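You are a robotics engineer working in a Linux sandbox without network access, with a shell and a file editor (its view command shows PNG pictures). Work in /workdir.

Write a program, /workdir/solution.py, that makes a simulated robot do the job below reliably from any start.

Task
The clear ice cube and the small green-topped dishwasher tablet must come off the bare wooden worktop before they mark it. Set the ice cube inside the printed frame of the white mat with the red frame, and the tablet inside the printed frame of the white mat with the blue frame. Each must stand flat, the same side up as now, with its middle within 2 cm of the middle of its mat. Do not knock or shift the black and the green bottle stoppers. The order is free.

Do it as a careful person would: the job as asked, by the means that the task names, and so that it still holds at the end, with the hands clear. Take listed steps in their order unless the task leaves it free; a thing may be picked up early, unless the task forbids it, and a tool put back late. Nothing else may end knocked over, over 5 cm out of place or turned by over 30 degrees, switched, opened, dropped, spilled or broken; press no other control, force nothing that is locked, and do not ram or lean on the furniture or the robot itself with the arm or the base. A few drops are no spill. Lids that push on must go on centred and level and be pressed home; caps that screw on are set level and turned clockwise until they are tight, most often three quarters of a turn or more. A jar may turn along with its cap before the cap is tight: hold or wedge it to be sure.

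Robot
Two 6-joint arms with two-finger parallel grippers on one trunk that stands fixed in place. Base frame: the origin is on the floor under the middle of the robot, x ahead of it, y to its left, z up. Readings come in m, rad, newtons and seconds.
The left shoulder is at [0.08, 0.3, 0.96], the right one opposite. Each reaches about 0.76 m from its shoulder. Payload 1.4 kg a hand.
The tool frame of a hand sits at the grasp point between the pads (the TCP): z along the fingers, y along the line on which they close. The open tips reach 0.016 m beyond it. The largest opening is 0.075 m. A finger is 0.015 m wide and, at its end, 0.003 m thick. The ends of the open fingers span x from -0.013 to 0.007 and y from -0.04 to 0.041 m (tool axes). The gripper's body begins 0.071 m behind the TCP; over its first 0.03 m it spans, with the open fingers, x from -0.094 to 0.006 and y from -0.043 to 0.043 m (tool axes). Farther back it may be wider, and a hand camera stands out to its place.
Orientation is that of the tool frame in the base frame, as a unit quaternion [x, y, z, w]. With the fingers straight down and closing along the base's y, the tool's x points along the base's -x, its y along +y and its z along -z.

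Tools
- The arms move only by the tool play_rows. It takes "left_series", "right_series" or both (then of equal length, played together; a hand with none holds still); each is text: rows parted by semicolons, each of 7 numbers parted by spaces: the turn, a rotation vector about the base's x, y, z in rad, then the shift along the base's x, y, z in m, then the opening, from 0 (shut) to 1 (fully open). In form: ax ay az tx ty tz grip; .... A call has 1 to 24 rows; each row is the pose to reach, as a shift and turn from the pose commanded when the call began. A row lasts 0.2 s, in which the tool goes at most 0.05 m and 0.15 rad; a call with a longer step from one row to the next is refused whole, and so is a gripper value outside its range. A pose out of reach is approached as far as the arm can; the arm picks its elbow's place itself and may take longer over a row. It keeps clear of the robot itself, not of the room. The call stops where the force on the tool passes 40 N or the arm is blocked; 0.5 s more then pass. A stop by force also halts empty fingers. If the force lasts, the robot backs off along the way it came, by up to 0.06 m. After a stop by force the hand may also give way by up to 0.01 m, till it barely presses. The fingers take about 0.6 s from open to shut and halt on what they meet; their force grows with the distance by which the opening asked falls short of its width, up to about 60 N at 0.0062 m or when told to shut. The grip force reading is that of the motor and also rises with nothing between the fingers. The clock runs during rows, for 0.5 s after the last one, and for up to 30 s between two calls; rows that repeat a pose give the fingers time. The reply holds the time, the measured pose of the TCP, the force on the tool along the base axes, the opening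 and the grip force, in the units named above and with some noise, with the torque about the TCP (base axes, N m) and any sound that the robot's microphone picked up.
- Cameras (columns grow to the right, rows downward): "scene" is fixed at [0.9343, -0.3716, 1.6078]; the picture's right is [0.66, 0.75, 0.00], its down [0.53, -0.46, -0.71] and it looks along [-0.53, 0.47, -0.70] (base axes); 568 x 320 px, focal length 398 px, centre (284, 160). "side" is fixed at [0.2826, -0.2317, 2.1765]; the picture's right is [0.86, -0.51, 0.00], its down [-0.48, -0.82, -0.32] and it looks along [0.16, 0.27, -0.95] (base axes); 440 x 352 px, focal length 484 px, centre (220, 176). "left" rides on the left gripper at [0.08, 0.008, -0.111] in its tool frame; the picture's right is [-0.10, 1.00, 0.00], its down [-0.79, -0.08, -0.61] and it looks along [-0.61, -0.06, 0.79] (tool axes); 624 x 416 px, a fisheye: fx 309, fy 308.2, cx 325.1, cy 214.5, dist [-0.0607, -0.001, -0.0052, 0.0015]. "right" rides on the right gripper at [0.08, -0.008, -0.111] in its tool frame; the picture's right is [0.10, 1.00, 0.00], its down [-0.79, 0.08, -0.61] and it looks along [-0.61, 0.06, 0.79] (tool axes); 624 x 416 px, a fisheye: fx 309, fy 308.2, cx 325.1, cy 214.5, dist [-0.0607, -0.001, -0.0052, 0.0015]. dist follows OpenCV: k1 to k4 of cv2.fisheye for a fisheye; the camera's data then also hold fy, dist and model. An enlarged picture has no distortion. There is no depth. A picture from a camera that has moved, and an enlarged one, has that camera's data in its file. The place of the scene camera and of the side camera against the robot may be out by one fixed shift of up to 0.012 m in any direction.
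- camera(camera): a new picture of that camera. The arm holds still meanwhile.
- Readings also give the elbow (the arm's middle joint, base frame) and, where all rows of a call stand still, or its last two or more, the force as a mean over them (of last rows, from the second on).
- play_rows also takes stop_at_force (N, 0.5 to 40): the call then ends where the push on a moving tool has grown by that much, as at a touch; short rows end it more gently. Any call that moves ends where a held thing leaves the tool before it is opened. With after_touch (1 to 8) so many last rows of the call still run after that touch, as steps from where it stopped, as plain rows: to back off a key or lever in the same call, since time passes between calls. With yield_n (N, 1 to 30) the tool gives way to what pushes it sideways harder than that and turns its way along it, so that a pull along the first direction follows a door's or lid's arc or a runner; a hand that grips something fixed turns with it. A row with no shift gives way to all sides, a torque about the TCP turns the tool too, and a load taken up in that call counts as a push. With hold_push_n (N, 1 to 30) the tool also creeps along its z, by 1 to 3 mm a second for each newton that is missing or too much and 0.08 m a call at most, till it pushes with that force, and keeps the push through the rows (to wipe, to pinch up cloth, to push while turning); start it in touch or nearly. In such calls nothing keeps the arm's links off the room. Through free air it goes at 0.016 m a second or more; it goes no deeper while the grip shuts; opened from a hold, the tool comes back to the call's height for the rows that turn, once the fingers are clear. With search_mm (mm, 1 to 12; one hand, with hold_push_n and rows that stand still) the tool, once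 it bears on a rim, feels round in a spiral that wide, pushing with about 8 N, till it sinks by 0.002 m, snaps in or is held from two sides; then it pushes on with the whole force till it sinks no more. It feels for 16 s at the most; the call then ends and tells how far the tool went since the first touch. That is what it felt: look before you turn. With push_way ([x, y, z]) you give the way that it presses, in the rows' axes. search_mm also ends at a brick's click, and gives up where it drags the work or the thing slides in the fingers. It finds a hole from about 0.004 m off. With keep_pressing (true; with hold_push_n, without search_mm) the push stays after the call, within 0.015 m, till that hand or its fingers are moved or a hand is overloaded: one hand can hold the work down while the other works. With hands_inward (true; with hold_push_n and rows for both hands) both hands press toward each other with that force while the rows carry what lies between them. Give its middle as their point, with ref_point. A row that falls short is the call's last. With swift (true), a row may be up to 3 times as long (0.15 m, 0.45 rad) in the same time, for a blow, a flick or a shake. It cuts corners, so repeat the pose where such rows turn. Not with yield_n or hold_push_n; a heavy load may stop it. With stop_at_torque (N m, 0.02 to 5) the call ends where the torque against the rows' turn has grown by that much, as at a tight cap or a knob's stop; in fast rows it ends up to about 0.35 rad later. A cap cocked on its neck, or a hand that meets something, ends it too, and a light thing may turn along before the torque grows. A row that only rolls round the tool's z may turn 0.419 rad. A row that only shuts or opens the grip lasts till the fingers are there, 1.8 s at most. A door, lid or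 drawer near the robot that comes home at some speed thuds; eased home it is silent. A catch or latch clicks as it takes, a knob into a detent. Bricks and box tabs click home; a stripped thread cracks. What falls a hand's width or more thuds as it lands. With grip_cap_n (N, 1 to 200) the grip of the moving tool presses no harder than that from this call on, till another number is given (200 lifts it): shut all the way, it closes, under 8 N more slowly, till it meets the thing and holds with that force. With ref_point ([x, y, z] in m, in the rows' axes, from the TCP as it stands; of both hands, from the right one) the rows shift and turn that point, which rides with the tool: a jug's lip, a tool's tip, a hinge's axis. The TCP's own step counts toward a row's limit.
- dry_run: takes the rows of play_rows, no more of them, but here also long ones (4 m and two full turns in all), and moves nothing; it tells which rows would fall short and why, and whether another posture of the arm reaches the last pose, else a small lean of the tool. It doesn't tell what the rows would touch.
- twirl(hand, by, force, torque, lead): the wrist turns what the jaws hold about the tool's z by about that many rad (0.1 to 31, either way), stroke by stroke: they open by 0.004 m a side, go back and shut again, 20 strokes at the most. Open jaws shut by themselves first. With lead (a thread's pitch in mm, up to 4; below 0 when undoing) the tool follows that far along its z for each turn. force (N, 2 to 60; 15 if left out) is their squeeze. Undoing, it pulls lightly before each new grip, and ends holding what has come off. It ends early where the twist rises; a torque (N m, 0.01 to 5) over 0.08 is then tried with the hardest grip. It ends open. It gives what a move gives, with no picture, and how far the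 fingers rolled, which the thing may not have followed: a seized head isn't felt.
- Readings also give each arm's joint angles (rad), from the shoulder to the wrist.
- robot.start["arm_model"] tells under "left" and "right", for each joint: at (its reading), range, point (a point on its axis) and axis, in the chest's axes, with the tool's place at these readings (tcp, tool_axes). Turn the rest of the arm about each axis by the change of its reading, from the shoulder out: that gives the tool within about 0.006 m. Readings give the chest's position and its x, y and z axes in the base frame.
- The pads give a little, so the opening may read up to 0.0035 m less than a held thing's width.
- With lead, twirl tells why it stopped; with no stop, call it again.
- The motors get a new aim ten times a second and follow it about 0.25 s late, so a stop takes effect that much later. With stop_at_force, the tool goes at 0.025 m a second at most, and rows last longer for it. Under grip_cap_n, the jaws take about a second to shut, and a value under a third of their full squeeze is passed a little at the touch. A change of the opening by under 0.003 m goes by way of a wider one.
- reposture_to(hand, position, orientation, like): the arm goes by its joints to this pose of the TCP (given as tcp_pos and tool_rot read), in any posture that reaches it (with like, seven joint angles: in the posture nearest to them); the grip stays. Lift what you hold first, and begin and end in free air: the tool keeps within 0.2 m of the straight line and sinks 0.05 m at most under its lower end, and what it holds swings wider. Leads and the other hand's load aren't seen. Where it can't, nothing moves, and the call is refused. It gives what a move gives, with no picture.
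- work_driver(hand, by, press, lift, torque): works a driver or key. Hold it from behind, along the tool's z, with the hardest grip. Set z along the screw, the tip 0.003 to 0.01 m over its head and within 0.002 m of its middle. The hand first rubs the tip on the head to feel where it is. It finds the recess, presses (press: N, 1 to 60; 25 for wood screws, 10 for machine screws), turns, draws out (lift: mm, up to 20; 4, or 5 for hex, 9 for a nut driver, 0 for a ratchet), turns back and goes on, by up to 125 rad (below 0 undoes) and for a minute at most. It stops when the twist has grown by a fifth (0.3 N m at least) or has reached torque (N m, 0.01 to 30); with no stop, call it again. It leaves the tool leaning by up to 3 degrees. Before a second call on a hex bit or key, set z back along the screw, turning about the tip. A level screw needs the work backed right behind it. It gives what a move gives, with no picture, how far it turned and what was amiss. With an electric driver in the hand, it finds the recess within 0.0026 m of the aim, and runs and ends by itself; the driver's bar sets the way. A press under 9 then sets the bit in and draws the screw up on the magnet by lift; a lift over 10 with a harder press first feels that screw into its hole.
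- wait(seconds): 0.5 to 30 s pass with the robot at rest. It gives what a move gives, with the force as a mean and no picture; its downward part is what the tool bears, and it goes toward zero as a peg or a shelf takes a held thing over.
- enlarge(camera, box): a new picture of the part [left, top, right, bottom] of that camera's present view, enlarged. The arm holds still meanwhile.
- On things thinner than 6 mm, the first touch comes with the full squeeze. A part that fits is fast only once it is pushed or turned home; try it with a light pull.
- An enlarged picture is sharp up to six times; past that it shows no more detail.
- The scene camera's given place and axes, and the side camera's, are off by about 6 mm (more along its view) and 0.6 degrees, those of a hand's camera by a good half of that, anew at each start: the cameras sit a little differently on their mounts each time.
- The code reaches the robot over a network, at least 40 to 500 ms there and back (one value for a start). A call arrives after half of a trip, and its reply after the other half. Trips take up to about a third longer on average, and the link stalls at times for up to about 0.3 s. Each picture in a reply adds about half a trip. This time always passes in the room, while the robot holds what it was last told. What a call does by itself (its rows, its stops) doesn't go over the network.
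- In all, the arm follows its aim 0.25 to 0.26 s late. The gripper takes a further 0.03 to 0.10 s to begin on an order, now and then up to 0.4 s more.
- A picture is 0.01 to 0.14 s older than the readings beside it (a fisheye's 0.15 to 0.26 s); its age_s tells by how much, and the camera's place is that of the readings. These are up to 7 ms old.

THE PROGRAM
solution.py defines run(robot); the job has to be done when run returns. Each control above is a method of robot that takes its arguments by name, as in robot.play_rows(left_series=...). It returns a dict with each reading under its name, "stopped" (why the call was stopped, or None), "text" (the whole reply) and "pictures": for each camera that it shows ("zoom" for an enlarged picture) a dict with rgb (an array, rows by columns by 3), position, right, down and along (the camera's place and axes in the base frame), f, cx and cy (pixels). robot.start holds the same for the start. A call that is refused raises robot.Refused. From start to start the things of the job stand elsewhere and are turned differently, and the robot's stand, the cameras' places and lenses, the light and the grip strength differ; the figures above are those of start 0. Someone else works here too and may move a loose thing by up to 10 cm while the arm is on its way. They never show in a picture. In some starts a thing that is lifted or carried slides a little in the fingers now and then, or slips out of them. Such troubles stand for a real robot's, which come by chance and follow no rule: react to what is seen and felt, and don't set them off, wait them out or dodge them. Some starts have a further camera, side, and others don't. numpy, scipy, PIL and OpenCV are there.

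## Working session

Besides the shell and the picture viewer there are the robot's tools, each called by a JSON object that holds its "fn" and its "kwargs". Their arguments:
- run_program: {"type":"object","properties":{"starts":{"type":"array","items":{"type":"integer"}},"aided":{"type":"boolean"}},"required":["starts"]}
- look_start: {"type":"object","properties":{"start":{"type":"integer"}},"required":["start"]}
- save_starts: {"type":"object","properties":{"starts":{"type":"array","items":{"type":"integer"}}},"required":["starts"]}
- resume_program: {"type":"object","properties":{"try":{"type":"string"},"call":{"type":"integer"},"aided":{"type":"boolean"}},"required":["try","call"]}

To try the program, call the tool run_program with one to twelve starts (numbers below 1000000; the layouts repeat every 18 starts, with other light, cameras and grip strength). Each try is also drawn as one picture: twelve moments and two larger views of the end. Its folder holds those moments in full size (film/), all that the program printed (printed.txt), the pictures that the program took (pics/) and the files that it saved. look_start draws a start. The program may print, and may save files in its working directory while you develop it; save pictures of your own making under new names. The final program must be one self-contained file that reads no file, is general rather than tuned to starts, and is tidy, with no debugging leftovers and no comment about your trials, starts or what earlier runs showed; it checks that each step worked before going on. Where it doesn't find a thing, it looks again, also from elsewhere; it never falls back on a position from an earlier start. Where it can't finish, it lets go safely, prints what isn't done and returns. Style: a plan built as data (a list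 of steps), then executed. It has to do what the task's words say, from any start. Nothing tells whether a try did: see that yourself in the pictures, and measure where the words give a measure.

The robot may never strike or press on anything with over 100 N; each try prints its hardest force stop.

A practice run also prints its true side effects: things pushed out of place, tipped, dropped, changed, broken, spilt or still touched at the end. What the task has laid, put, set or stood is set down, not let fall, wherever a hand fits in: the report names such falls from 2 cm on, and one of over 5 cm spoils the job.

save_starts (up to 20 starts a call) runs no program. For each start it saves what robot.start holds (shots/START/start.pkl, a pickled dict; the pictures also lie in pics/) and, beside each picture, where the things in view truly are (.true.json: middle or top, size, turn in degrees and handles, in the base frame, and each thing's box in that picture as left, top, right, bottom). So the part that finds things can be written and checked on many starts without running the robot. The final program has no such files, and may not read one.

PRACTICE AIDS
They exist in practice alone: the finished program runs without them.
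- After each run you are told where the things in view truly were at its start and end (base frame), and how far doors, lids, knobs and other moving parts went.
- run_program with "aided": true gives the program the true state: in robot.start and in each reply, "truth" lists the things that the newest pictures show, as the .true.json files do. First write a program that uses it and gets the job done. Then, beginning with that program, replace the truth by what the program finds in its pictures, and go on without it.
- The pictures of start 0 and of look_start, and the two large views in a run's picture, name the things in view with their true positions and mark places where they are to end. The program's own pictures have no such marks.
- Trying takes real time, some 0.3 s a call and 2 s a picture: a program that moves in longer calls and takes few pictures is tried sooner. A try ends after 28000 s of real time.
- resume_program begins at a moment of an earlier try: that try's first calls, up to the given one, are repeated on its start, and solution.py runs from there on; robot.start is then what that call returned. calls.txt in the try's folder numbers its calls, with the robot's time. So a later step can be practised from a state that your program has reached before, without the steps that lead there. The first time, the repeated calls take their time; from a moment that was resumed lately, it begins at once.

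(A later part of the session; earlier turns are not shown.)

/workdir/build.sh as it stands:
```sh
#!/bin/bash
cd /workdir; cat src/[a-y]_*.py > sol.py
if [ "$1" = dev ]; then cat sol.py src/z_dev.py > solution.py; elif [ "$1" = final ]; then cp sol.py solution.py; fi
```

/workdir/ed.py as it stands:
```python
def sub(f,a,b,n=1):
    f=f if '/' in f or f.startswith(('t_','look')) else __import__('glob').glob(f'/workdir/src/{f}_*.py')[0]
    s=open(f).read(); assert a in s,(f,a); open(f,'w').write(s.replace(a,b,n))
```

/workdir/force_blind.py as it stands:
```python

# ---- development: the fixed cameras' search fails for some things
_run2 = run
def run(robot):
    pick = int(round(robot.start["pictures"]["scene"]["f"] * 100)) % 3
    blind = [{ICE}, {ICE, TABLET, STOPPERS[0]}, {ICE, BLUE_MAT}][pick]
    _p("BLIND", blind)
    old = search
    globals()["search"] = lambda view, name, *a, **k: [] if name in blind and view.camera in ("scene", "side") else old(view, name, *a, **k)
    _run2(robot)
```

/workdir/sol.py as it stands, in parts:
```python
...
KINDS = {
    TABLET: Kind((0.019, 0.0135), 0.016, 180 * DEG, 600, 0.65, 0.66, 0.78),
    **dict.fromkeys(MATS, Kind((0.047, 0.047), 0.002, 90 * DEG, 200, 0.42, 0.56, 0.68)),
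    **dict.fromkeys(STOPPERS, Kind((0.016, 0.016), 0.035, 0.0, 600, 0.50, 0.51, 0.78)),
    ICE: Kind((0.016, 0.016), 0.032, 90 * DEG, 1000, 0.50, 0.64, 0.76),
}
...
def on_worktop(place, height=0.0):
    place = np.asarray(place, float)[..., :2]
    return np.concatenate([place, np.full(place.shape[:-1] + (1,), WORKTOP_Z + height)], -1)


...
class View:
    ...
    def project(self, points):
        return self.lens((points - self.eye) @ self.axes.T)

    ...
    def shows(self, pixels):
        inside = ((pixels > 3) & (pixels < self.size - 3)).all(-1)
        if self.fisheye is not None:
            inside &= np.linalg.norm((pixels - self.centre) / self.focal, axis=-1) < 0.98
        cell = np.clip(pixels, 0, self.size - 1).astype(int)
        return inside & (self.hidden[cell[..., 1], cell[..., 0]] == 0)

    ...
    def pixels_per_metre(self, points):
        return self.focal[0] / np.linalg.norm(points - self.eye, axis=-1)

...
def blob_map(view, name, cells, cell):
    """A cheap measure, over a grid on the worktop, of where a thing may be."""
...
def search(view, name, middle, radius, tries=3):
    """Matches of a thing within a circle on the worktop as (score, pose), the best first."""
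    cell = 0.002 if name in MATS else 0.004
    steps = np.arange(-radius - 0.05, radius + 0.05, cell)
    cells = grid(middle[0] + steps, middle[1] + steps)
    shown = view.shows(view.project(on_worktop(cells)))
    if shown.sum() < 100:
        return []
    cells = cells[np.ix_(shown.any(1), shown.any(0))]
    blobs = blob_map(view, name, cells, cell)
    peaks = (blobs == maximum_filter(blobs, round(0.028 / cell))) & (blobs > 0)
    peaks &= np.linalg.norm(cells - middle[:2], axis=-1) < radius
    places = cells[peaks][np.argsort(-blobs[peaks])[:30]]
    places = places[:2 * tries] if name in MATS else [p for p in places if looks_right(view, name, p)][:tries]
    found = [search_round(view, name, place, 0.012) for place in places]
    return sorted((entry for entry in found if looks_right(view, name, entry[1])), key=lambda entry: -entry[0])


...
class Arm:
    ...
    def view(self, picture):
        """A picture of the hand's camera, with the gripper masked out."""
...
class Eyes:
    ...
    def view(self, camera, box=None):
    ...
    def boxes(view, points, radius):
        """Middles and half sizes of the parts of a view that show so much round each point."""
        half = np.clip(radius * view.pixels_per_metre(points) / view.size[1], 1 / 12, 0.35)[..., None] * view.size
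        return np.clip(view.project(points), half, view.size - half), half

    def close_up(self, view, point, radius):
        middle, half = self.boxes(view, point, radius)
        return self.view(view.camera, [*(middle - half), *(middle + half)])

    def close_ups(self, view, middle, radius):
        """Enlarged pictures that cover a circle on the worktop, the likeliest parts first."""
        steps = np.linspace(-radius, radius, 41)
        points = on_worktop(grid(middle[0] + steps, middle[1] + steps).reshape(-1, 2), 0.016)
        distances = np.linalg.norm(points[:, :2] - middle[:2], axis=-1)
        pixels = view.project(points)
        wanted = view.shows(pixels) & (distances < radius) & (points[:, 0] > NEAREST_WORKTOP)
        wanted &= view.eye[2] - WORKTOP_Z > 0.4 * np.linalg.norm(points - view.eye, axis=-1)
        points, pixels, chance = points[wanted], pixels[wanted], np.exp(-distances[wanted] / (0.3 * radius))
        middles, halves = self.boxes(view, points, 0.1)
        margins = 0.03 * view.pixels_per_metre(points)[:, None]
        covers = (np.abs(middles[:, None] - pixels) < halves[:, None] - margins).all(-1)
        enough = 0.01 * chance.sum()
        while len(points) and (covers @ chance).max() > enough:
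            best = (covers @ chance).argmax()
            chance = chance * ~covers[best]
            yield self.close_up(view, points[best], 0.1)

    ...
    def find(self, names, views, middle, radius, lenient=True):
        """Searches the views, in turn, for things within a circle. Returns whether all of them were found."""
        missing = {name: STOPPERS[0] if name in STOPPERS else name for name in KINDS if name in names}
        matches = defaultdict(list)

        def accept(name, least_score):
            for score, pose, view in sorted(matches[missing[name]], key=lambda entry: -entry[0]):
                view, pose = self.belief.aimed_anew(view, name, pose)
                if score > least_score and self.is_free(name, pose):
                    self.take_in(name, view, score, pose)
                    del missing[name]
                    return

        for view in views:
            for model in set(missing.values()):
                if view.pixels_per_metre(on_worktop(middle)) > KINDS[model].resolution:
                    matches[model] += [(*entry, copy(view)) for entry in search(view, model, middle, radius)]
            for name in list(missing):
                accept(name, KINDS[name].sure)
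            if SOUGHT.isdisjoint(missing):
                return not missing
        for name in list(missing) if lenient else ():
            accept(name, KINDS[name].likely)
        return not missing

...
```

```bash
cd /workdir && cat src/e_arm.py src/g_plan.py
```

```text
# ---------------------------------------------------------------- the arms

Pose = namedtuple("Pose", "tcp frame")
FULL_OPENING = 0.075
# How far each joint's friction lets it trail its command.
JOINT_PLAY = np.array([0.005, 0.015, 0.0, 0.011, 0.01, 0.008, 0.007])
# A nearly straight arm is hard to steer, so some reach is always kept in hand.
LEAST_REACH, SHORT_REACH = 0.003, 0.02
ERROR_PIVOT = np.array([0.0, 0.0, -0.12])
# A finger's far and near edges as the hand's camera sees them, in tool axes with y counted from its pad.
FINGER_BACK = np.array([(-0.004, 0, 0.014), (-0.014, 0, 0.002), (-0.025, 0, -0.013), (-0.034, 0, -0.032)])
FINGER_FRONT = np.array([(0.0065, 0.0022, 0.015), (0.0065, 0.0077, -0.012), (0.0065, 0.0155, -0.032),
                         (0.0065, 0.0225, -0.050)])
GRIPPER_BODY = grid([-0.094, 0.009], [-0.064, 0.064], [-0.1, -0.056]).reshape(-1, 3)
HAND_CAMERA, HAND_CAMERA_RADIUS = np.array([0.08, 0.0, -0.111]), 0.018


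def tool_frame(heading, lean):
    """Axes of a hand whose fingers close level and lean out from straight down towards the heading."""
    heading, lean = np.broadcast_arrays(heading, lean)
    out, cos, sin = towards(heading), np.cos(lean)[..., None], np.sin(lean)[..., None]
    return np.stack([-cos * out - sin * UP, np.cross(UP, out), sin * out - cos * UP], -1)


def heading_of(frame):
    return np.arctan2(-frame[..., 0, 1], frame[..., 1, 1])


def ahead_of(frame):
    """The level direction in which the fingers lean; it fades as they come to point straight down."""
    ahead = frame[..., 2] * [1, 1, 0]
    return ahead / np.maximum(np.linalg.norm(ahead, axis=-1, keepdims=True), 0.3)


def moved(pose, way):
    """The pose after a turn and a shift, both in the base frame."""
    return Pose(pose.tcp + way[3:], turn(way[:3]) @ pose.frame)


def way_between(start, end):
    return np.r_[Rotation.from_matrix(end.frame @ start.frame.T).as_rotvec(), end.tcp - start.tcp]


def in_base(pose, points):
    return pose.tcp[..., None, :] + points @ np.swapaxes(pose.frame, -1, -2)


def along_line(corners, count):
    shares = (np.arange(count)[:, None] + 0.5) / count
    return np.concatenate([a + shares * (b - a) for a, b in zip(corners, corners[1:])])


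def on_fingers(points, opening):
    """The points of one finger on both fingers."""
    return [(points + [0, opening / 2, 0]) * [1, side, 1] for side in (1, -1)]


def finger_edges(opening):
    parts = []
    for corners, outward in ((FINGER_BACK, -1), (FINGER_FRONT, 1)):
        for line, side in zip(on_fingers(corners, opening), (1, -1)):
            tangents = np.repeat(unit(np.diff(line, axis=0)), 5, 0)
            parts.append((along_line(line, 5), tangents, np.tile([0.0, side * outward, 0.0], (len(tangents), 1))))
    return Edges(*[np.concatenate(part) for part in zip(*parts)], "dark", 0.6, 0.0008)


class Arm:
    """One arm with its hand camera. Poses are true ones: the believed error of the readings is allowed for."""

    def __init__(self, robot, side, belief):
        self.robot, self.side, self.belief = robot, side, belief
        self.readings = robot.start
        self.opening = self.width
        self.load, self.command, self.lag = None, self.read_pose, np.zeros(len(JOINT_PLAY))
        belief.reset(side, np.zeros(6), [0.004, 0.004, 0.003, 2.5 * DEG, 3 * DEG, 2 * DEG])

        view, pose = View(robot.start["pictures"][side], side), self.read_pose
        self.camera_place, self.camera_axes = (view.eye - pose.tcp) @ pose.frame, view.axes @ pose.frame
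        self.mount_error, self.mount_score = np.zeros(3), 0.45

        self.model = model = robot.start["arm_model"][side]
        self.chest = chest = np.array(robot.start["chest position"])
        joints, roll_axis = np.array(model["point"]) + chest, np.array(model["axis"][6])
        wrist = joints[6] + roll_axis * ((joints[5] - joints[6]) @ roll_axis)
        self.base, self.shoulder = joints[0], (apart(joints[0], joints[1]), joints[1][2])
        self.links = np.linalg.norm(np.diff([joints[1], joints[3], joints[4], wrist], axis=0), axis=-1)
        self.wrist = np.array(model["tool_axes"]) @ (wrist - chest - model["tcp"])

    @property
    def read_pose(self):
        frame = Rotation.from_quat(self.readings[f"{self.side}_tool_rot"]).as_matrix()
        return Pose(np.array(self.readings[f"{self.side}_tcp_pos"]), frame)

    @property
    def width(self):
        return self.readings[f"{self.side}_gripper_width"]

    @property
    def error(self):
        """Shift and turn, in tool axes, from the pose that is read to the true one."""
        error = self.belief[self.side]
        spin = turn(error[3:])
        return error[:3] + ERROR_PIVOT - spin @ ERROR_PIVOT, spin

    @property
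    def pose(self):
        (tcp, frame), (shift, spin) = self.read_pose, self.error
        return Pose(tcp + frame @ shift, frame @ spin)

    @property
    def joint_play(self):
        """The turn and shift of the tool that the play of each joint amounts to."""
        axes, shift, tcp, columns = np.eye(3), self.chest, self.read_pose.tcp, []
        angles = np.subtract(self.readings[f"{self.side}_joint angles"], self.model["at"])
        for point, axis, angle in zip(self.model["point"], self.model["axis"], angles):
            point, axis = axes @ point + shift, axes @ axis
            columns.append(np.r_[axis, np.cross(axis, tcp - point)])
            spin = turn(angle * axis)
            axes, shift = spin @ axes, spin @ (shift - point) + point
        return np.transpose(columns) * JOINT_PLAY

    def as_read(self, pose):
        shift, spin = self.error
        frame = pose.frame @ spin.T
        return Pose(pose.tcp - frame @ shift, frame)

    def bearing(self, places):
        offset = np.asarray(places)[..., :2] - self.base[:2]
        return np.arctan2(offset[..., 1], offset[..., 0])

    def stretch(self, pose):
        """How much farther the arm could stretch at this pose, and whether its joints allow the pose."""
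        tcp, frame = self.as_read(pose)
        upper, fore, hand = self.links
        wrist, fingers = tcp + frame @ self.wrist, frame[..., 2]
        out = towards(self.bearing(wrist))
        pitch = np.arctan2(np.sum(fingers * out, -1), -fingers[..., 2])
        far = np.sum((wrist - self.base) * out, -1) - self.shoulder[0] - hand * np.sin(pitch)
        high = wrist[..., 2] + hand * np.cos(pitch) - self.shoulder[1]
        span = np.hypot(far, high)
        bend = np.arccos(np.clip((span ** 2 + fore ** 2 - upper ** 2) / (2 * span * fore), -1, 1))
        return upper + fore - span, (np.abs(np.arctan2(high, far) - bend + np.pi / 2 - pitch) < 1.72) & (span > 0.14)

    def spare_reach(self, pose):
        spare, allowed = self.stretch(pose)
        return np.where(allowed, spare, -1.0)

    def within_reach(self, pose, least=LEAST_REACH, most=np.inf):
        """The pose, shifted along the arm until the spare reach lies between the bounds."""
        for _ in range(3):
            spare = self.stretch(pose)[0][..., None]
            pose = Pose(pose.tcp + (spare - np.clip(spare, least, most)) * towards(self.bearing(pose.tcp)), pose.frame)
        return pose

    def play(self, rows, **options):
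        """Plays rows of (turn, shift) from the pose now commanded, and notes how the joints trail it."""
        before, grip = self.read_pose, np.clip(self.opening / FULL_OPENING, 0, 1)
        series = "; ".join(" ".join(f"{value:.5f}" for value in (*row, grip)) for row in rows)
        try:
            self.readings = self.robot.play_rows(**{f"{self.side}_series": series}, **options)
        except self.robot.Refused as refusal:
            raise Setback(f"a move of the {self.side} arm was refused: {refusal}") from refusal
        travel = np.linalg.norm(way_between(before, self.read_pose) * np.repeat([0.25, 1], 3))
        self.belief.loosen(self.side, [0.0004 + 0.004 * travel, 0.0008 + 0.012 * travel, 0.0004 + 0.004 * travel]
                           + [(0.08 + 1.2 * travel) * DEG] * 3)
        if self.readings["stopped"]:
            self.command, self.lag = self.read_pose, 0 * self.lag
            raise Setback(f"the {self.side} arm was stopped: {self.readings['stopped']}")

        play, noise = self.joint_play, np.diag([0.002] * 3 + [0.001] * 3) ** 2
        if "out of reach" not in self.readings["text"]:
            unexplained = way_between(self.read_pose, moved(self.command, rows[-1])) - play @ self.lag
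            self.lag = np.clip(self.lag + play.T @ np.linalg.solve(play @ play.T + noise, unexplained), -1, 1)
        self.command = moved(self.read_pose, play @ self.lag)

    def way_to(self, pose):
        return way_between(self.read_pose, self.as_read(pose))

    def move(self, pose, pace=0.03):
        """Takes up the joints' play, then goes straight to the pose, easing in and out, by about `pace` a row."""
        pose = self.within_reach(pose)
        way, play = self.way_to(pose), self.joint_play
        steps = np.linalg.pinv(play) @ way
        ways = np.sign(steps) * (np.abs(steps) > 0.2)
        lag = self.lag + ways * np.maximum(0.65 - ways * self.lag, 0)
        take_up = way_between(self.command, moved(self.read_pose, play @ lag))
        for_joints = min(np.abs(steps * JOINT_PLAY).max() / 0.06, 6)
        count = int(np.ceil(max(np.linalg.norm(way[:3]) / 0.085, np.linalg.norm(way[3:]) / pace, for_joints, 1.5)))
        shares = 0.5 - 0.5 * np.cos(np.pi * np.r_[:count + 1, count] / count)
        rows = np.r_[np.zeros((1, 6)), [take_up / 2], take_up + np.outer(shares, way)]
        for first in range(0, len(rows) - 1, 24):
            self.play(rows[first + 1:first + 25] - rows[first])
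        if np.linalg.norm(self.way_to(pose)[3:]) > 0.035:
            raise Setback(f"the {self.side} arm did not get where it was sent")

    def settle(self, pose, tolerance, pace=0.012, tries=4):
        """Goes to the pose, and makes up for what the soft joints leave short. Returns the miss.

        A nearly straight arm keeps its elbow still if that brings it close enough.
        """
        pose = self.within_reach(pose)
        for tries_left in range(tries, -1, -1):
            spare, aim = self.spare_reach(self.pose), pose
            if spare < SHORT_REACH and abs(self.spare_reach(pose) - spare) < 0.003:
                aim = self.within_reach(pose, spare, spare)
            angle, miss = np.linalg.norm(self.way_to(aim).reshape(2, 3), axis=-1)
            if not tries_left or (miss < tolerance and angle < 2.5 * DEG):
                return miss
            self.move(aim, pace)

    def set_opening(self, opening, **options):
        """Works the fingers with the joints at ease, so that the hand doesn't creep meanwhile."""
        ease = way_between(self.command, self.read_pose)
        with suppress(Setback):
            self.play([ease / 2, ease])
        self.opening = opening
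        self.play(np.zeros((4, 6)), **options)

    def view(self, picture):
        """A picture of the hand's camera, with the gripper masked out."""
        view = View(picture, self.side)
        frame = view.axes.T @ self.camera_axes
        pose = Pose(view.eye - frame @ self.camera_place, frame)
        if view.fisheye is not None and self.load is None and self.mount_score < 0.7:
            self.check_mount(view, pose)
        view.eye = view.given_eye = view.eye + frame @ self.mount_error
        view.pivot, view.frame = pose.tcp + frame @ ERROR_PIVOT, frame
        for finger in on_fingers(np.stack([FINGER_BACK, FINGER_FRONT], 1), self.width):
            for part in np.r_[finger[:-1], finger[1:]].reshape(2, -1, 2, 3).swapaxes(0, 1):
                view.hide(in_base(pose, (part.reshape(-1, 1, 3) + box_corners((0.002, 0.002), -0.002, 0.002)).reshape(-1, 3)))
        view.hide(in_base(pose, GRIPPER_BODY))
        self.belief.aim(view)
        return view

    def check_mount(self, view, pose):
        """Finds how the camera sits on its mount from where it shows the fingers."""
        edges = finger_edges(self.width)
        edges = edges._replace(points=in_base(pose, edges.points), tangents=edges.tangents @ pose.frame.T,
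                               outward=edges.outward @ pose.frame.T)
        best = np.zeros(3)
        for step, slack in ((0.0012, 1.6), (0.0002, 0.6)):
            steps = np.arange(-8, 9) * step
            errors = best + grid(steps, steps, 1.6 * steps).reshape(-1, 3) @ view.axes
            scores = match(view, [edges], -errors, slack, 0.85)
            best = errors[scores.argmax()]
        if scores.max() > self.mount_score:
            self.mount_error, self.mount_score = best @ pose.frame, scores.max()


# ---------------------------------------------------------------- choosing grips and routes

# The hand's lean, the height of its TCP over the thing's foot, and how far the thing's middle is ahead of it.
Grip = namedtuple("Grip", "lean height ahead")
# Where a thing is to go: onto a mat, or to a spot (x, y, yaw) where the other hand takes it over.
Goal = namedtuple("Goal", "mat spot")
# `twist` is the hand's heading against the thing's yaw.
Choice = namedtuple("Choice", "cost grip twist opening")
QUARTERS = np.arange(4) * np.pi / 2
LOW_CARRY, LONGEST_LEG = 0.016, 0.036
CARRY_HEIGHTS = (LOW_CARRY, 0.026, 0.036, 0.045)
FINGER_HULL = np.r_[FINGER_FRONT, along_line(FINGER_FRONT, 1), FINGER_BACK[:3] + FINGER_FRONT[:3] * [0, 1, 0]]
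HAND_BALLS = np.array([[*HAND_CAMERA, HAND_CAMERA_RADIUS + 0.004], [0.05, 0, -0.105, 0.016], [0.02, 0, -0.09, 0.016],
                       *([0.006, y, -0.063, 0.006] for y in np.linspace(-0.06, 0.06, 7)),
                       *([x, y, -0.086, 0.018] for x in (-0.08, -0.055, -0.03) for y in (-0.028, 0.028))])
# What lies too far to be worked on is drawn in with a fingertip, to this distance from the arm's base.
EASY_REACH = {ICE: 0.65, TABLET: 0.645, RED_MAT: 0.67, BLUE_MAT: 0.67}
STROKE_LEAN = 67 * DEG
LONGEST_DRAW, LONGEST_PUSH, RUN_UP = 0.05, 0.025, 0.007


class Load(namedtuple("Load", "name grip yaw width opening origin slide")):
    """A held thing with its grip as taken, its yaw against the hand's heading, the opening to let it go with,
    where it was taken, and how far it has slid down since."""

    @property
    def depth(self):
        return np.abs(towards(self.yaw)[:2]) @ KINDS[self.name].half

    @property
    def overlap(self):
        """How far the fingertips reach down its sides."""
        return KINDS[self.name].height - self.slide - self.grip.height + tips_below(self.grip.lean)

    @property
    def corners(self):
        corners = box_corners(KINDS[self.name].half, -self.slide, KINDS[self.name].height) @ turn(self.yaw * UP).T
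        return (corners + [self.grip.ahead, 0, -self.grip.height]) @ tool_frame(0.0, self.grip.lean)

    def foot(self, hand):
        return hand.tcp + self.grip.ahead * towards(heading_of(hand.frame)) - self.grip.height * UP

    def pose(self, hand):
        return np.array([*self.foot(hand)[:2], heading_of(hand.frame) + self.yaw])


def tips_below(lean):
    return 0.016 * np.cos(lean) + 0.007 * np.sin(lean)


def grips_for(name):
    """The grips that keep the fingertips and the hand's camera off the worktop, with their costs."""
    options = []
    for lean in np.arange(30, 61, 2) * DEG:
        tips, camera = tips_below(lean), HAND_CAMERA_RADIUS - HAND_CAMERA @ tool_frame(0.0, lean)[2]
        height = max(tips + KINDS[name].height / 5, camera + 0.004)
        share = (height - tips) / KINDS[name].height
        if share < 0.56:
            cost = 0.3 * ((lean - 38 * DEG) / (15 * DEG)) ** 2 + 3 * (share - 0.2)
            options.append((cost, Grip(lean, height, 0.007 * np.sin(lean))))
    return options


def hand_at(grip, places, headings, level=0.0):
    """Poses of a hand that holds a thing at these places, `level` above the worktop."""
    tcp = on_worktop(places, grip.height + level) - grip.ahead * towards(headings)
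    return Pose(tcp, np.broadcast_to(tool_frame(headings, grip.lean), tcp.shape + (3,)))


def raised(pose, height):
    """The pose lifted and drawn back a little, which needs no more reach."""
    return Pose(pose.tcp + height * (UP - 0.45 * ahead_of(pose.frame)), pose.frame)


def fingertip_at(point, heading, roll):
    """Pose of the open hand, rolled on its side where it reaches farthest, with its lower fingertip at the point."""
    frame = tool_frame(heading, STROKE_LEAN) @ turn(roll * UP)
    return Pose(point - frame @ [0.001, -np.sign(frame[2, 1]) * (FULL_OPENING / 2 + 0.002), 0.015], frame)


def clearance(pose, opening, obstacles, load=None):
    """Least gap between the hand, with its load, and upright drums given as (x, y, radius, height)."""
    points = np.concatenate(on_fingers(FINGER_HULL, opening) + ([] if load is None else [load.corners]))
    balls = np.r_[np.c_[points, np.full(len(points), 0.002)], HAND_BALLS]
    middles, gap = in_base(pose, balls[:, :3]), np.ones(pose.tcp.shape[:-1])
    for x, y, radius, height in obstacles:
        beside = np.hypot(middles[..., 0] - x, middles[..., 1] - y) - radius
        gap = np.minimum(gap, (np.maximum(beside, middles[..., 2] - WORKTOP_Z - height) - balls[:, 3]).min(-1))
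    return gap


def stance_cost(arm, pose, opening, obstacles):
    """How awkward it is to come down to a pose and leave it again; infinite where it can't be done."""
    reach = np.minimum(arm.spare_reach(pose), arm.spare_reach(raised(pose, LOW_CARRY)) + 0.002)
    gap = np.min([clearance(raised(pose, height), opening, obstacles) for height in (0, 0.015, 0.03)], 0)
    swing = wrap(heading_of(pose.frame) - arm.bearing(pose.tcp))
    cost = 0.8 * swing ** 2
    for room, ample, weight in ((reach, 0.03, 1), (reach, 0.012, 2), (gap, 0.025, 4)):
        cost = cost + weight * np.clip(1 - room / ample, 0, 1) ** 2
    return np.where((reach > LEAST_REACH - 0.002) & (gap > 0.002) & (np.abs(swing) < 70 * DEG), cost, np.inf)


class Planner:
    """Chooses arms, grips and routes from what is believed now."""

    def __init__(self, belief, arms):
        self.belief, self.arms = belief, arms

    def obstacles(self, name):
        others = [other for other in self.belief.known if other != name and other not in MATS]
        return [(*self.belief[other][:2], size_of(other), KINDS[other].height + MAT_THICKNESS) for other in others]

    def over_worktop(self, places, name, margin):
        """Whether places are sure to be on the worktop: they lie between the mats, the place where this thing
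        is taken, and the places where a hand's camera has confirmed a thing."""
        stands = [(thing, self.belief[thing]) for thing in self.belief.known & set(MATS) | {name}] + self.belief.sightings
        rims = [pose[:2] + KINDS[thing].half[1] * circle(12) for thing, pose in stands]
        hull = cv2.convexHull(np.float32(np.concatenate(rims)))
        return np.array([cv2.pointPolygonTest(hull, (float(x), float(y)), True) > margin for x, y in places])

    def pick_pose(self, name, grip, twist):
        pose = self.belief[name]
        return hand_at(grip, pose, pose[2] + twist, self.belief.level(name))

    def pick_choice(self, arm, name, grip, obstacles):
        """The best way to take the thing with this grip; the closing fingers square it up if need be."""
        askew = np.array([0, -8, 8, -16, 16, -24, 24]) * DEG
        half, options = np.array(KINDS[name].half), []
        for quarter in QUARTERS:
            across = 2 * np.abs(towards(quarter + np.pi / 2)[:2]) @ half
            for room in (0.026, 0.016):
                opening = min(across + room, FULL_OPENING)
                costs = stance_cost(arm, self.pick_pose(name, grip, quarter + askew), opening, obstacles)
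                costs += 0.07 * (askew / (8 * DEG)) ** 2 + 25 * (across - 2 * half[1])
                costs += 200 * np.maximum(0.024 - (opening - across - 2 * half[0] * np.abs(np.sin(askew))), 0) ** 1.2
                options.append(Choice(costs.min(), grip, quarter + askew[costs.argmin()], opening))
        return min(options, key=lambda choice: choice.cost)

    def place_choice(self, arm, goal, grip, opening, obstacles):
        """Cost and heading of the best way to set a thing down with this grip."""
        if goal.mat:
            headings = arm.bearing(self.belief[goal.mat]) + np.arange(-66, 67, 6) * DEG
        else:
            headings = wrap(goal.spot[2] + QUARTERS)
        poses, shortfalls = self.place_pose(arm, goal, grip, headings)
        costs = stance_cost(arm, poses, opening, obstacles) + 100 * shortfalls
        return costs.min(), headings[costs.argmin()]

    def place_pose(self, arm, goal, grip, heading):
        """The hand's pose to set a thing down, and how far it stays short of the middle of a far mat."""
        if not goal.mat:
            return hand_at(grip, goal.spot, heading), 0.0
        pose = hand_at(grip, self.belief[goal.mat], heading, MAT_THICKNESS)
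        shortfall = np.clip(0.012 - arm.spare_reach(pose), 0, 0.008)
        return Pose(pose.tcp - shortfall[..., None] * towards(arm.bearing(pose.tcp)), pose.frame), shortfall

    def choose(self, arm, name, goal):
        """The best grip with which this arm can both take the thing and set it down."""
        obstacles, options = self.obstacles(name), []
        for cost, grip in grips_for(name):
            choice = self.pick_choice(arm, name, grip, obstacles)
            if np.isfinite(choice.cost):
                cost += self.place_choice(arm, goal, grip, choice.opening, obstacles)[0]
            options.append(choice._replace(cost=choice.cost + cost))
        return min(options, key=lambda choice: choice.cost)

    def free_spots(self, name):
        steps = np.arange(-0.3, 0.31, 0.0125)
        spots = (self.belief[name][:2] + self.belief[MAT_OF[name]][:2]) / 2 + grid(steps, steps).reshape(-1, 2)
        for other in self.belief.known - {name}:
            spots = spots[np.linalg.norm(spots - self.belief[other][:2], axis=-1) > size_of(other) + 0.026]
        return spots[self.over_worktop(spots, name, 0.014)]

    def relays(self, name, goal):
        """Ways to move a thing in two goes, by a free spot on the worktop, as (cost, legs)."""
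        spots, obstacles = self.free_spots(name), self.obstacles(name)
        headings = np.arange(-90, 90, 15) * DEG
        opening = 2 * KINDS[name].half[0] + 0.026
        firsts, seconds = [], []
        for arm in self.arms.values() if len(spots) else ():
            first = second = np.full((len(spots), 6), np.inf)
            for cost, grip in grips_for(name)[::2]:
                at_spot = cost + stance_cost(arm, hand_at(grip, spots[:, None], headings), opening, obstacles)
                at_spot = at_spot.reshape(-1, 2, 6).min(1)
                first = np.minimum(first, at_spot + self.pick_choice(arm, name, grip, obstacles).cost)
                second = np.minimum(second, at_spot + self.place_choice(arm, goal, grip, opening, obstacles)[0])
            firsts.append((arm, first))
            seconds.append((arm, second))
        for (giver, first), (taker, second) in product(firsts, seconds):
            spot, heading = np.unravel_index(np.argmin(first + second), first.shape)
            stop = Goal(None, np.array([*spots[spot], headings[heading]]))
            yield np.min(first + second) + 2.0, [(giver, stop), (taker, goal)]

    def legs(self, name):
        """The cheapest way to get a thing onto its mat: its cost, and the arm and goal of each leg."""
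        goal = Goal(MAT_OF[name], None)
        ways = [(self.choose(arm, name, goal).cost, [(arm, goal)]) for arm in self.arms.values()]
        if min(cost for cost, _ in ways) > 3.0:
            ways += self.relays(name, goal)
        return min(ways, key=lambda way: way[0])

    def nearer_arm(self, name):
        return min(self.arms.values(), key=lambda arm: apart(arm.base, self.belief[name]))

    def is_far(self, name):
        return apart(self.nearer_arm(name).base, self.belief[name]) > EASY_REACH[name] + 0.01

    def nearer_place(self, name):
        arm, pose = self.nearer_arm(name), self.belief[name]
        return np.array([*(arm.base + EASY_REACH[name] * towards(arm.bearing(pose)))[:2], pose[2]])

    def stroke(self, arm, name, end):
        """The hand's pose at the start of a stroke that slides a thing towards `end`, and the way from there.

        The fingertip pushes a thing away by its edge, and draws it nearer by bearing on its top.
        """
        place, heading = self.belief[name], arm.bearing(self.belief[name])
        forward, distance = unit(on_worktop(end) - on_worktop(place)), apart(end, place)
        to_edge = 1 / np.max(np.abs(forward @ turn(place[2] * UP))[:2] / KINDS[name].half)
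        if forward @ towards(heading) > 0:
            touch, way = on_worktop(place) - (to_edge + RUN_UP) * forward, (RUN_UP + min(distance, LONGEST_PUSH)) * forward
        else:
            touch, way = on_worktop(place, KINDS[name].height), min(1.5 * distance, LONGEST_DRAW) * forward
        obstacles, options = self.obstacles(name), []
        beside = [obstacle for obstacle in obstacles if apart(obstacle, place) > KINDS[name].half[0]]
        for roll in (-np.pi / 2, np.pi / 2):
            wanted = fingertip_at(touch, heading, roll)
            pose = arm.within_reach(wanted, 0.006)
            along = Pose(pose.tcp + np.outer(np.linspace(0, 1, 5), way), pose.frame)
            gap = min(clearance(pose, FULL_OPENING, obstacles), clearance(along, FULL_OPENING, beside).min())
            if gap > 0.003 and apart(pose.tcp, wanted.tcp) < to_edge - 0.003:
                options.append((gap, pose))
        if not options or any(apart(other, place + way) < other[2] + size_of(name) - 0.008 for other in beside):
            raise Setback(f"no fingertip can slide the {name}")
        return max(options, key=lambda option: option[0])[1], way

    def route(self, arm, end):
        """Poses by which to carry the load to above its end pose: low and round what is in the way, or over it.

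        The first one is straight above or below the hand.
        """
        start = arm.pose
        obstacles = [(x, y, radius + 0.008, height) for x, y, radius, height in self.obstacles(arm.load.name)]
        shares = np.linspace(0, 1, 25)
        headings = heading_of(start.frame) + shares * wrap(heading_of(end.frame) - heading_of(start.frame))
        frames = tool_frame(headings, arm.load.grip.lean)
        routes = []
        for lift, swerve in product(CARRY_HEIGHTS, np.arange(-0.09, 0.1, 0.03)):
            last = raised(end, lift + arm.load.slide).tcp
            first = np.array([*start.tcp[:2], last[2]])
            bow = swerve * np.sin(np.pi * shares)[:, None] * unit(np.cross(UP, last - first))
            poses = arm.within_reach(Pose(first + shares[:, None] * (last - first) + bow, frames))
            gaps = clearance(poses, arm.width, obstacles, arm.load)
            wanted = np.minimum(np.interp(shares, [0, 0.2, 0.8, 1], [gaps[0], 0.012, 0.012, gaps[-1]]), 0.008)
            cost = 600 * np.max(wanted - gaps).clip(0) + 8 * abs(swerve) + 60 * lift
            cost += 3 * (abs(swerve) > 0.01 and not self.over_worktop(poses.tcp[:, :2], arm.load.name, -0.004).all())
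            routes.append((cost, poses))
        poses = min(routes, key=lambda route: route[0])[1]
        length = np.linalg.norm(np.diff(poses.tcp, axis=0), axis=-1).sum()
        stops = np.linspace(0, 24, int(length / LONGEST_LEG) + 2).round().astype(int)
        return [Pose(poses.tcp[stop], poses.frame[stop]) for stop in stops]
```

```bash
cd /workdir && cp -r src src_bak_023 && python - <<'E'
from ed import sub
sub('f', '''        middles, halves = self.boxes(view, points, 0.1)
''', '''        radii = np.minimum(0.1, 0.36 * np.linalg.norm(points - view.eye, axis=-1))
        middles, halves = self.boxes(view, points, radii)
''')
sub('f', '''            yield self.close_up(view, points[best], 0.1)''', '''            yield self.close_up(view, points[best], radii[best])''')
sub('f', '''                if view.pixels_per_metre(on_worktop(middle)) > KINDS[model].resolution:
                    matches[model] += [(*entry, copy(view)) for entry in search(view, model, middle, radius)]
''', '''                matches[model] += [(*entry, copy(view)) for entry in search(view, model, middle, radius)]
''')
sub('c', '''    shown = view.shows(view.project(on_worktop(cells)))
    if shown.sum() < 100:
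        return []
    cells = cells[np.ix_(shown.any(1), shown.any(0))]
    blobs = blob_map(view, name, cells, cell)
    peaks = (blobs == maximum_filter(blobs, round(0.028 / cell))) & (blobs > 0)
''', '''    points = on_worktop(cells)
    shown = view.shows(view.project(points)) & (view.pixels_per_metre(points) > KINDS[name].resolution)
    if shown.sum() < 100:
        return []
    part = np.ix_(shown.any(1), shown.any(0))
    cells, blobs = cells[part], blob_map(view, name, cells[part], cell)
    peaks = (blobs == maximum_filter(blobs, round(0.028 / cell))) & (blobs > 0) & shown[part]
''')
E
./build.sh dev; cat t_reg2.py | head -50; cat t_reg.py | head -60
```

```text
import pickle,sys
from sol import *
for tag in sys.argv[1:]:
    O={**pickle.load(open(tag+'0.pkl','rb')),**pickle.load(open(tag+'1.pkl','rb'))}
    print(tag,len(O))
    for name in (ICE,TABLET,STOPPERS[0]):
        t=np.array([r[3] for s in O for r in O[s] if r[0]==name and r[2]!='F'])
        print(' ',name,len(t),'zero %d  <likely %d  <sure %d'%((t==0).sum(),(t<KINDS[name].likely).sum(),(t<KINDS[name].sure).sum()),'zeros',sorted({s for s in O for r in O[s] if r[0]==name and r[2]!='F' and r[3]==0}))
        print('    false',[(s,r[1]+1,round(float(r[3]),2),r[4][:2].tolist()) for s in O for r in O[s] if r[0]==name and r[2]=='F'])
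"""search on all logged survey pictures: best true score and false matches per start"""
import pickle,sys,glob
from sol import *
seen=set(); part=int(sys.argv[1]); out={}
for d in sorted(glob.glob('runs/0[12][0-9]_*/log.pkl'),reverse=True):
    s=int(d.split('start')[1].split('/')[0])
    if s in seen or s%2!=part or d<'runs/012': continue
    L=pickle.load(open(d,'rb'))
    if not L['start'].get('truth'): continue
    seen.add(s); res=[]
    for i,(n,k,r) in enumerate(L['calls'][:26]):
        if n=='play_rows': break
        v=View(list(r['pictures'].values())[0],k['camera'])
        for name in (ICE,TABLET,STOPPERS[0]):
            if v.pixels_per_metre(on_worktop([.6,0]))<KINDS[name].resolution: continue
            T=[np.array(t['centre']) for t in L['start']['truth'] if t['name'].split()[-1]==name.replace(' 1','').split()[-1]]
            F=search(v,name,WORKTOP_MIDDLE,0.55)
            for j,t in enumerate(T):
                if v.shows(v.project(t+np.array([[.04,0,0],[-.04,0,0],[0,.04,0],[0,-.04,0]]))).all():
                    res.append((name,i,'T%d'%j,max([f[0] for f in F if apart(f[1],t)<0.035],default=0)))
            res+=[(name,i,'F',f[0],f[1].round(2)) for f in F if all(apart(f[1],t)>=0.035 for t in T) and f[0]>KINDS[name].likely]
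    out[s]=res
pickle.dump(out,open(sys.argv[2]+str(part)+'.pkl','wb'))
```

```bash
cd /workdir && cat force_blind.py >> solution.py && python -c "import ast;ast.parse(open('solution.py').read())"
```

```text
(no output)
```

{"fn": "run_program", "kwargs": {"starts": [3,9,2,12,15,7], "aided": true}}

```text
start 3: the program ran to its end; ended at 388 s after 358 calls; force stops 0; side effects: none; picture: runs/024_start3/film.png
truly, at the start (base frame, m): ice cube middle [0.619, 0.181, 0.926], turned 76.0 degrees; beer mat middle [0.836, 0.244, 0.911], turned 73.0 degrees; dishwasher tablet middle [0.621, 0.127, 0.918], turned 14.0 degrees; beer mat middle [0.647, -0.082, 0.911], turned -94.0 degrees; bottle stopper middle [0.802, 0.027, 0.927], turned 28.0 degrees; bottle stopper middle [0.955, -0.073, 0.927], turned -96.0 degrees
truly, at the end (base frame, m): ice cube middle [0.816, 0.25, 0.928], turned 98.0 degrees; beer mat middle [0.82, 0.25, 0.911], turned 86.0 degrees; dishwasher tablet middle [0.649, -0.084, 0.92], turned -70.0 degrees; beer mat middle [0.647, -0.082, 0.911], turned -94.0 degrees; bottle stopper middle [0.802, 0.027, 0.927], turned 28.0 degrees; bottle stopper middle [0.955, -0.073, 0.927], turned -96.0 degrees
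truly, parts that move: top left service counter drawer slides from 0 (shut) to 475 (open) mm: -0 at the start, -0 to -0 on the way, -0 at the end; second left service counter drawer slides from 0 (shut) to 475 (open) mm: 0 at the start, 0 to 0 on the way, 0 at the end; spray bottle trigger turns from 0 (shut) to 20 (open) degrees: -0 at the start, -0 to -0 on the way, -0 at the end
The ice cube stands on the red-framed mat.
The tablet stands on the blue-framed mat.

start 9: the program ran to its end; ended at 272 s after 188 calls; force stops 0; side effects: none; picture: runs/024_start9/film.png
truly, at the start (base frame, m): ice cube middle [0.614, 0.056, 0.926], turned 101.0 degrees; beer mat middle [0.654, 0.163, 0.911], turned -108.0 degrees; dishwasher tablet middle [0.575, -0.16, 0.918], turned -93.0 degrees; beer mat middle [0.608, -0.235, 0.911], turned -4.0 degrees; bottle stopper middle [0.668, -0.051, 0.927], turned 1.0 degrees; bottle stopper middle [0.731, -0.227, 0.927], turned -118.0 degrees
truly, at the end (base frame, m): ice cube middle [0.653, 0.164, 0.928], turned 77.0 degrees; beer mat middle [0.654, 0.163, 0.911], turned -108.0 degrees; dishwasher tablet middle [0.607, -0.236, 0.92], turned -84.0 degrees; beer mat middle [0.608, -0.235, 0.911], turned -4.0 degrees; bottle stopper middle [0.668, -0.051, 0.927], turned 1.0 degrees; bottle stopper middle [0.731, -0.227, 0.927], turned -118.0 degrees
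truly, parts that move: top left service counter drawer slides from 0 (shut) to 475 (open) mm: -0 at the start, -0 to -0 on the way, -0 at the end; second left service counter drawer slides from 0 (shut) to 475 (open) mm: 0 at the start, 0 to 0 on the way, 0 at the end; spray bottle trigger turns from 0 (shut) to 20 (open) degrees: -0 at the start, -0 to -0 on the way, -0 at the end
Setback: the hand's camera doesn't show the ice cube.
Setback: the tablet is not where it was.
The ice cube stands on the red-framed mat.
The tablet stands on the blue-framed mat.

start 2: the program ran to its end; ended at 128 s after 114 calls; force stops 0; side effects: none; picture: runs/024_start2/film.png
truly, at the start (base frame, m): ice cube middle [0.524, 0.23, 0.926], turned -179.0 degrees; beer mat middle [0.562, 0.34, 0.911], turned -1.0 degrees; dishwasher tablet middle [0.603, 0.029, 0.918], turned -83.0 degrees; beer mat middle [0.658, -0.166, 0.911], turned -41.0 degrees; bottle stopper middle [0.725, 0.308, 0.927], turned 42.0 degrees; bottle stopper middle [0.636, 0.088, 0.927], turned 107.0 degrees; top left service counter drawer middle [0.722, 0.139, 0.779], slid to -0.0 (shut 0.0, open 0.475); second left service counter drawer middle [0.722, 0.139, 0.635], slid to 0.0 (shut 0.0, open 0.475)
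truly, at the end (base frame, m): ice cube middle [0.563, 0.339, 0.928], turned -175.0 degrees; beer mat middle [0.562, 0.34, 0.911], turned -1.0 degrees; dishwasher tablet middle [0.656, -0.169, 0.92], turned -78.0 degrees; beer mat middle [0.658, -0.166, 0.911], turned -41.0 degrees; bottle stopper middle [0.725, 0.308, 0.927], turned 42.0 degrees; bottle stopper middle [0.636, 0.088, 0.927], turned 107.0 degrees
truly, parts that move: top left service counter drawer slides from 0 (shut) to 475 (open) mm: -0 at the start, -0 to -0 on the way, -0 at the end; second left service counter drawer slides from 0 (shut) to 475 (open) mm: 0 at the start, 0 to 0 on the way, 0 at the end; spray bottle trigger turns from 0 (shut) to 20 (open) degrees: -0 at the start, -0 to -0 on the way, -0 at the end
Setback: the ice cube is not where it was.
The ice cube stands on the red-framed mat.
The tablet stands on the blue-framed mat.

start 12: the program ran to its end; ended at 157 s after 159 calls; force stops 0; side effects: none; picture: runs/024_start12/film.png
truly, at the start (base frame, m): ice cube middle [0.59, -0.063, 0.926], turned 154.0 degrees; beer mat middle [0.667, 0.242, 0.911], turned 156.0 degrees; dishwasher tablet middle [0.628, -0.137, 0.918], turned -152.0 degrees; beer mat middle [0.656, -0.233, 0.913], turned 84.0 degrees; bottle stopper middle [0.869, 0.051, 0.927], turned 73.0 degrees; bottle stopper middle [0.882, -0.224, 0.927], turned -80.0 degrees
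truly, at the end (base frame, m): ice cube middle [0.668, 0.242, 0.928], turned 175.0 degrees; beer mat middle [0.667, 0.242, 0.911], turned 156.0 degrees; dishwasher tablet middle [0.655, -0.236, 0.922], turned -174.0 degrees; beer mat middle [0.658, -0.233, 0.913], turned 84.0 degrees; bottle stopper middle [0.869, 0.051, 0.927], turned 73.0 degrees; bottle stopper middle [0.882, -0.224, 0.927], turned -80.0 degrees
truly, parts that move: top left service counter drawer slides from 0 (shut) to 475 (open) mm: -0 at the start, -0 to -0 on the way, -0 at the end; second left service counter drawer slides from 0 (shut) to 475 (open) mm: 0 at the start, 0 to 0 on the way, 0 at the end; spray bottle trigger turns from 0 (shut) to 20 (open) degrees: -0 at the start, -0 to -0 on the way, -0 at the end
The ice cube stands on the red-framed mat.
The tablet stands on the blue-framed mat.

start 15: the program ran to its end; ended at 244 s after 242 calls; force stops 0; side effects: none; picture: runs/024_start15/film.png
truly, at the start (base frame, m): ice cube middle [0.598, 0.064, 0.926], turned -82.0 degrees; beer mat middle [0.615, 0.151, 0.911], turned -141.0 degrees; dishwasher tablet middle [0.554, -0.096, 0.918], turned 12.0 degrees; beer mat middle [0.666, -0.119, 0.911], turned 64.0 degrees; bottle stopper middle [0.682, -0.024, 0.927], turned 96.0 degrees; bottle stopper middle [0.766, -0.305, 0.927], turned -11.0 degrees
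truly, at the end (base frame, m): ice cube middle [0.617, 0.153, 0.928], turned -105.0 degrees; beer mat middle [0.615, 0.151, 0.911], turned -141.0 degrees; dishwasher tablet middle [0.668, -0.121, 0.92], turned 17.0 degrees; beer mat middle [0.666, -0.119, 0.911], turned 64.0 degrees; bottle stopper middle [0.682, -0.024, 0.927], turned 96.0 degrees; bottle stopper middle [0.766, -0.305, 0.927], turned -11.0 degrees
truly, parts that move: top left service counter drawer slides from 0 (shut) to 475 (open) mm: -0 at the start, -0 to -0 on the way, -0 at the end; second left service counter drawer slides from 0 (shut) to 475 (open) mm: 0 at the start, 0 to 0 on the way, 0 at the end; spray bottle trigger turns from 0 (shut) to 20 (open) degrees: -0 at the start, -0 to -0 on the way, -0 at the end
Setback: the hand's camera doesn't show the ice cube.
Setback: the tablet has slid to the fingertips.
The ice cube stands on the red-framed mat.
The tablet stands on the blue-framed mat.

start 7: the program ran to its end; ended at 165 s after 103 calls; force stops 0; side effects: none; picture: runs/024_start7/film.png
truly, at the start (base frame, m): ice cube middle [0.544, 0.144, 0.926], turned 136.0 degrees; beer mat middle [0.575, 0.26, 0.911], turned -103.0 degrees; dishwasher tablet middle [0.575, -0.051, 0.918], turned -119.0 degrees; beer mat middle [0.605, -0.204, 0.911], turned -2.0 degrees; bottle stopper middle [0.677, 0.263, 0.927], turned -63.0 degrees; bottle stopper middle [0.674, -0.036, 0.927], turned -77.0 degrees; top left service counter drawer middle [0.722, 0.039, 0.779], slid to -0.0 (shut 0.0, open 0.475)
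truly, at the end (base frame, m): ice cube middle [0.576, 0.261, 0.928], turned 175.0 degrees; beer mat middle [0.575, 0.26, 0.911], turned -103.0 degrees; dishwasher tablet middle [0.604, -0.206, 0.92], turned -171.0 degrees; beer mat middle [0.605, -0.202, 0.911], turned -2.0 degrees; bottle stopper middle [0.677, 0.263, 0.927], turned -63.0 degrees; bottle stopper middle [0.674, -0.036, 0.927], turned -77.0 degrees
truly, parts that move: top left service counter drawer slides from 0 (shut) to 475 (open) mm: -0 at the start, -0 to -0 on the way, -0 at the end; spray bottle trigger turns from 0 (shut) to 20 (open) degrees: -0 at the start, -0 to -0 on the way, -0 at the end; second left service counter drawer slides from 0 (shut) to 475 (open) mm: 0 at the start, 0 to 0 on the way, 0 at the end
The ice cube stands on the red-framed mat.
The tablet stands on the blue-framed mat.
```

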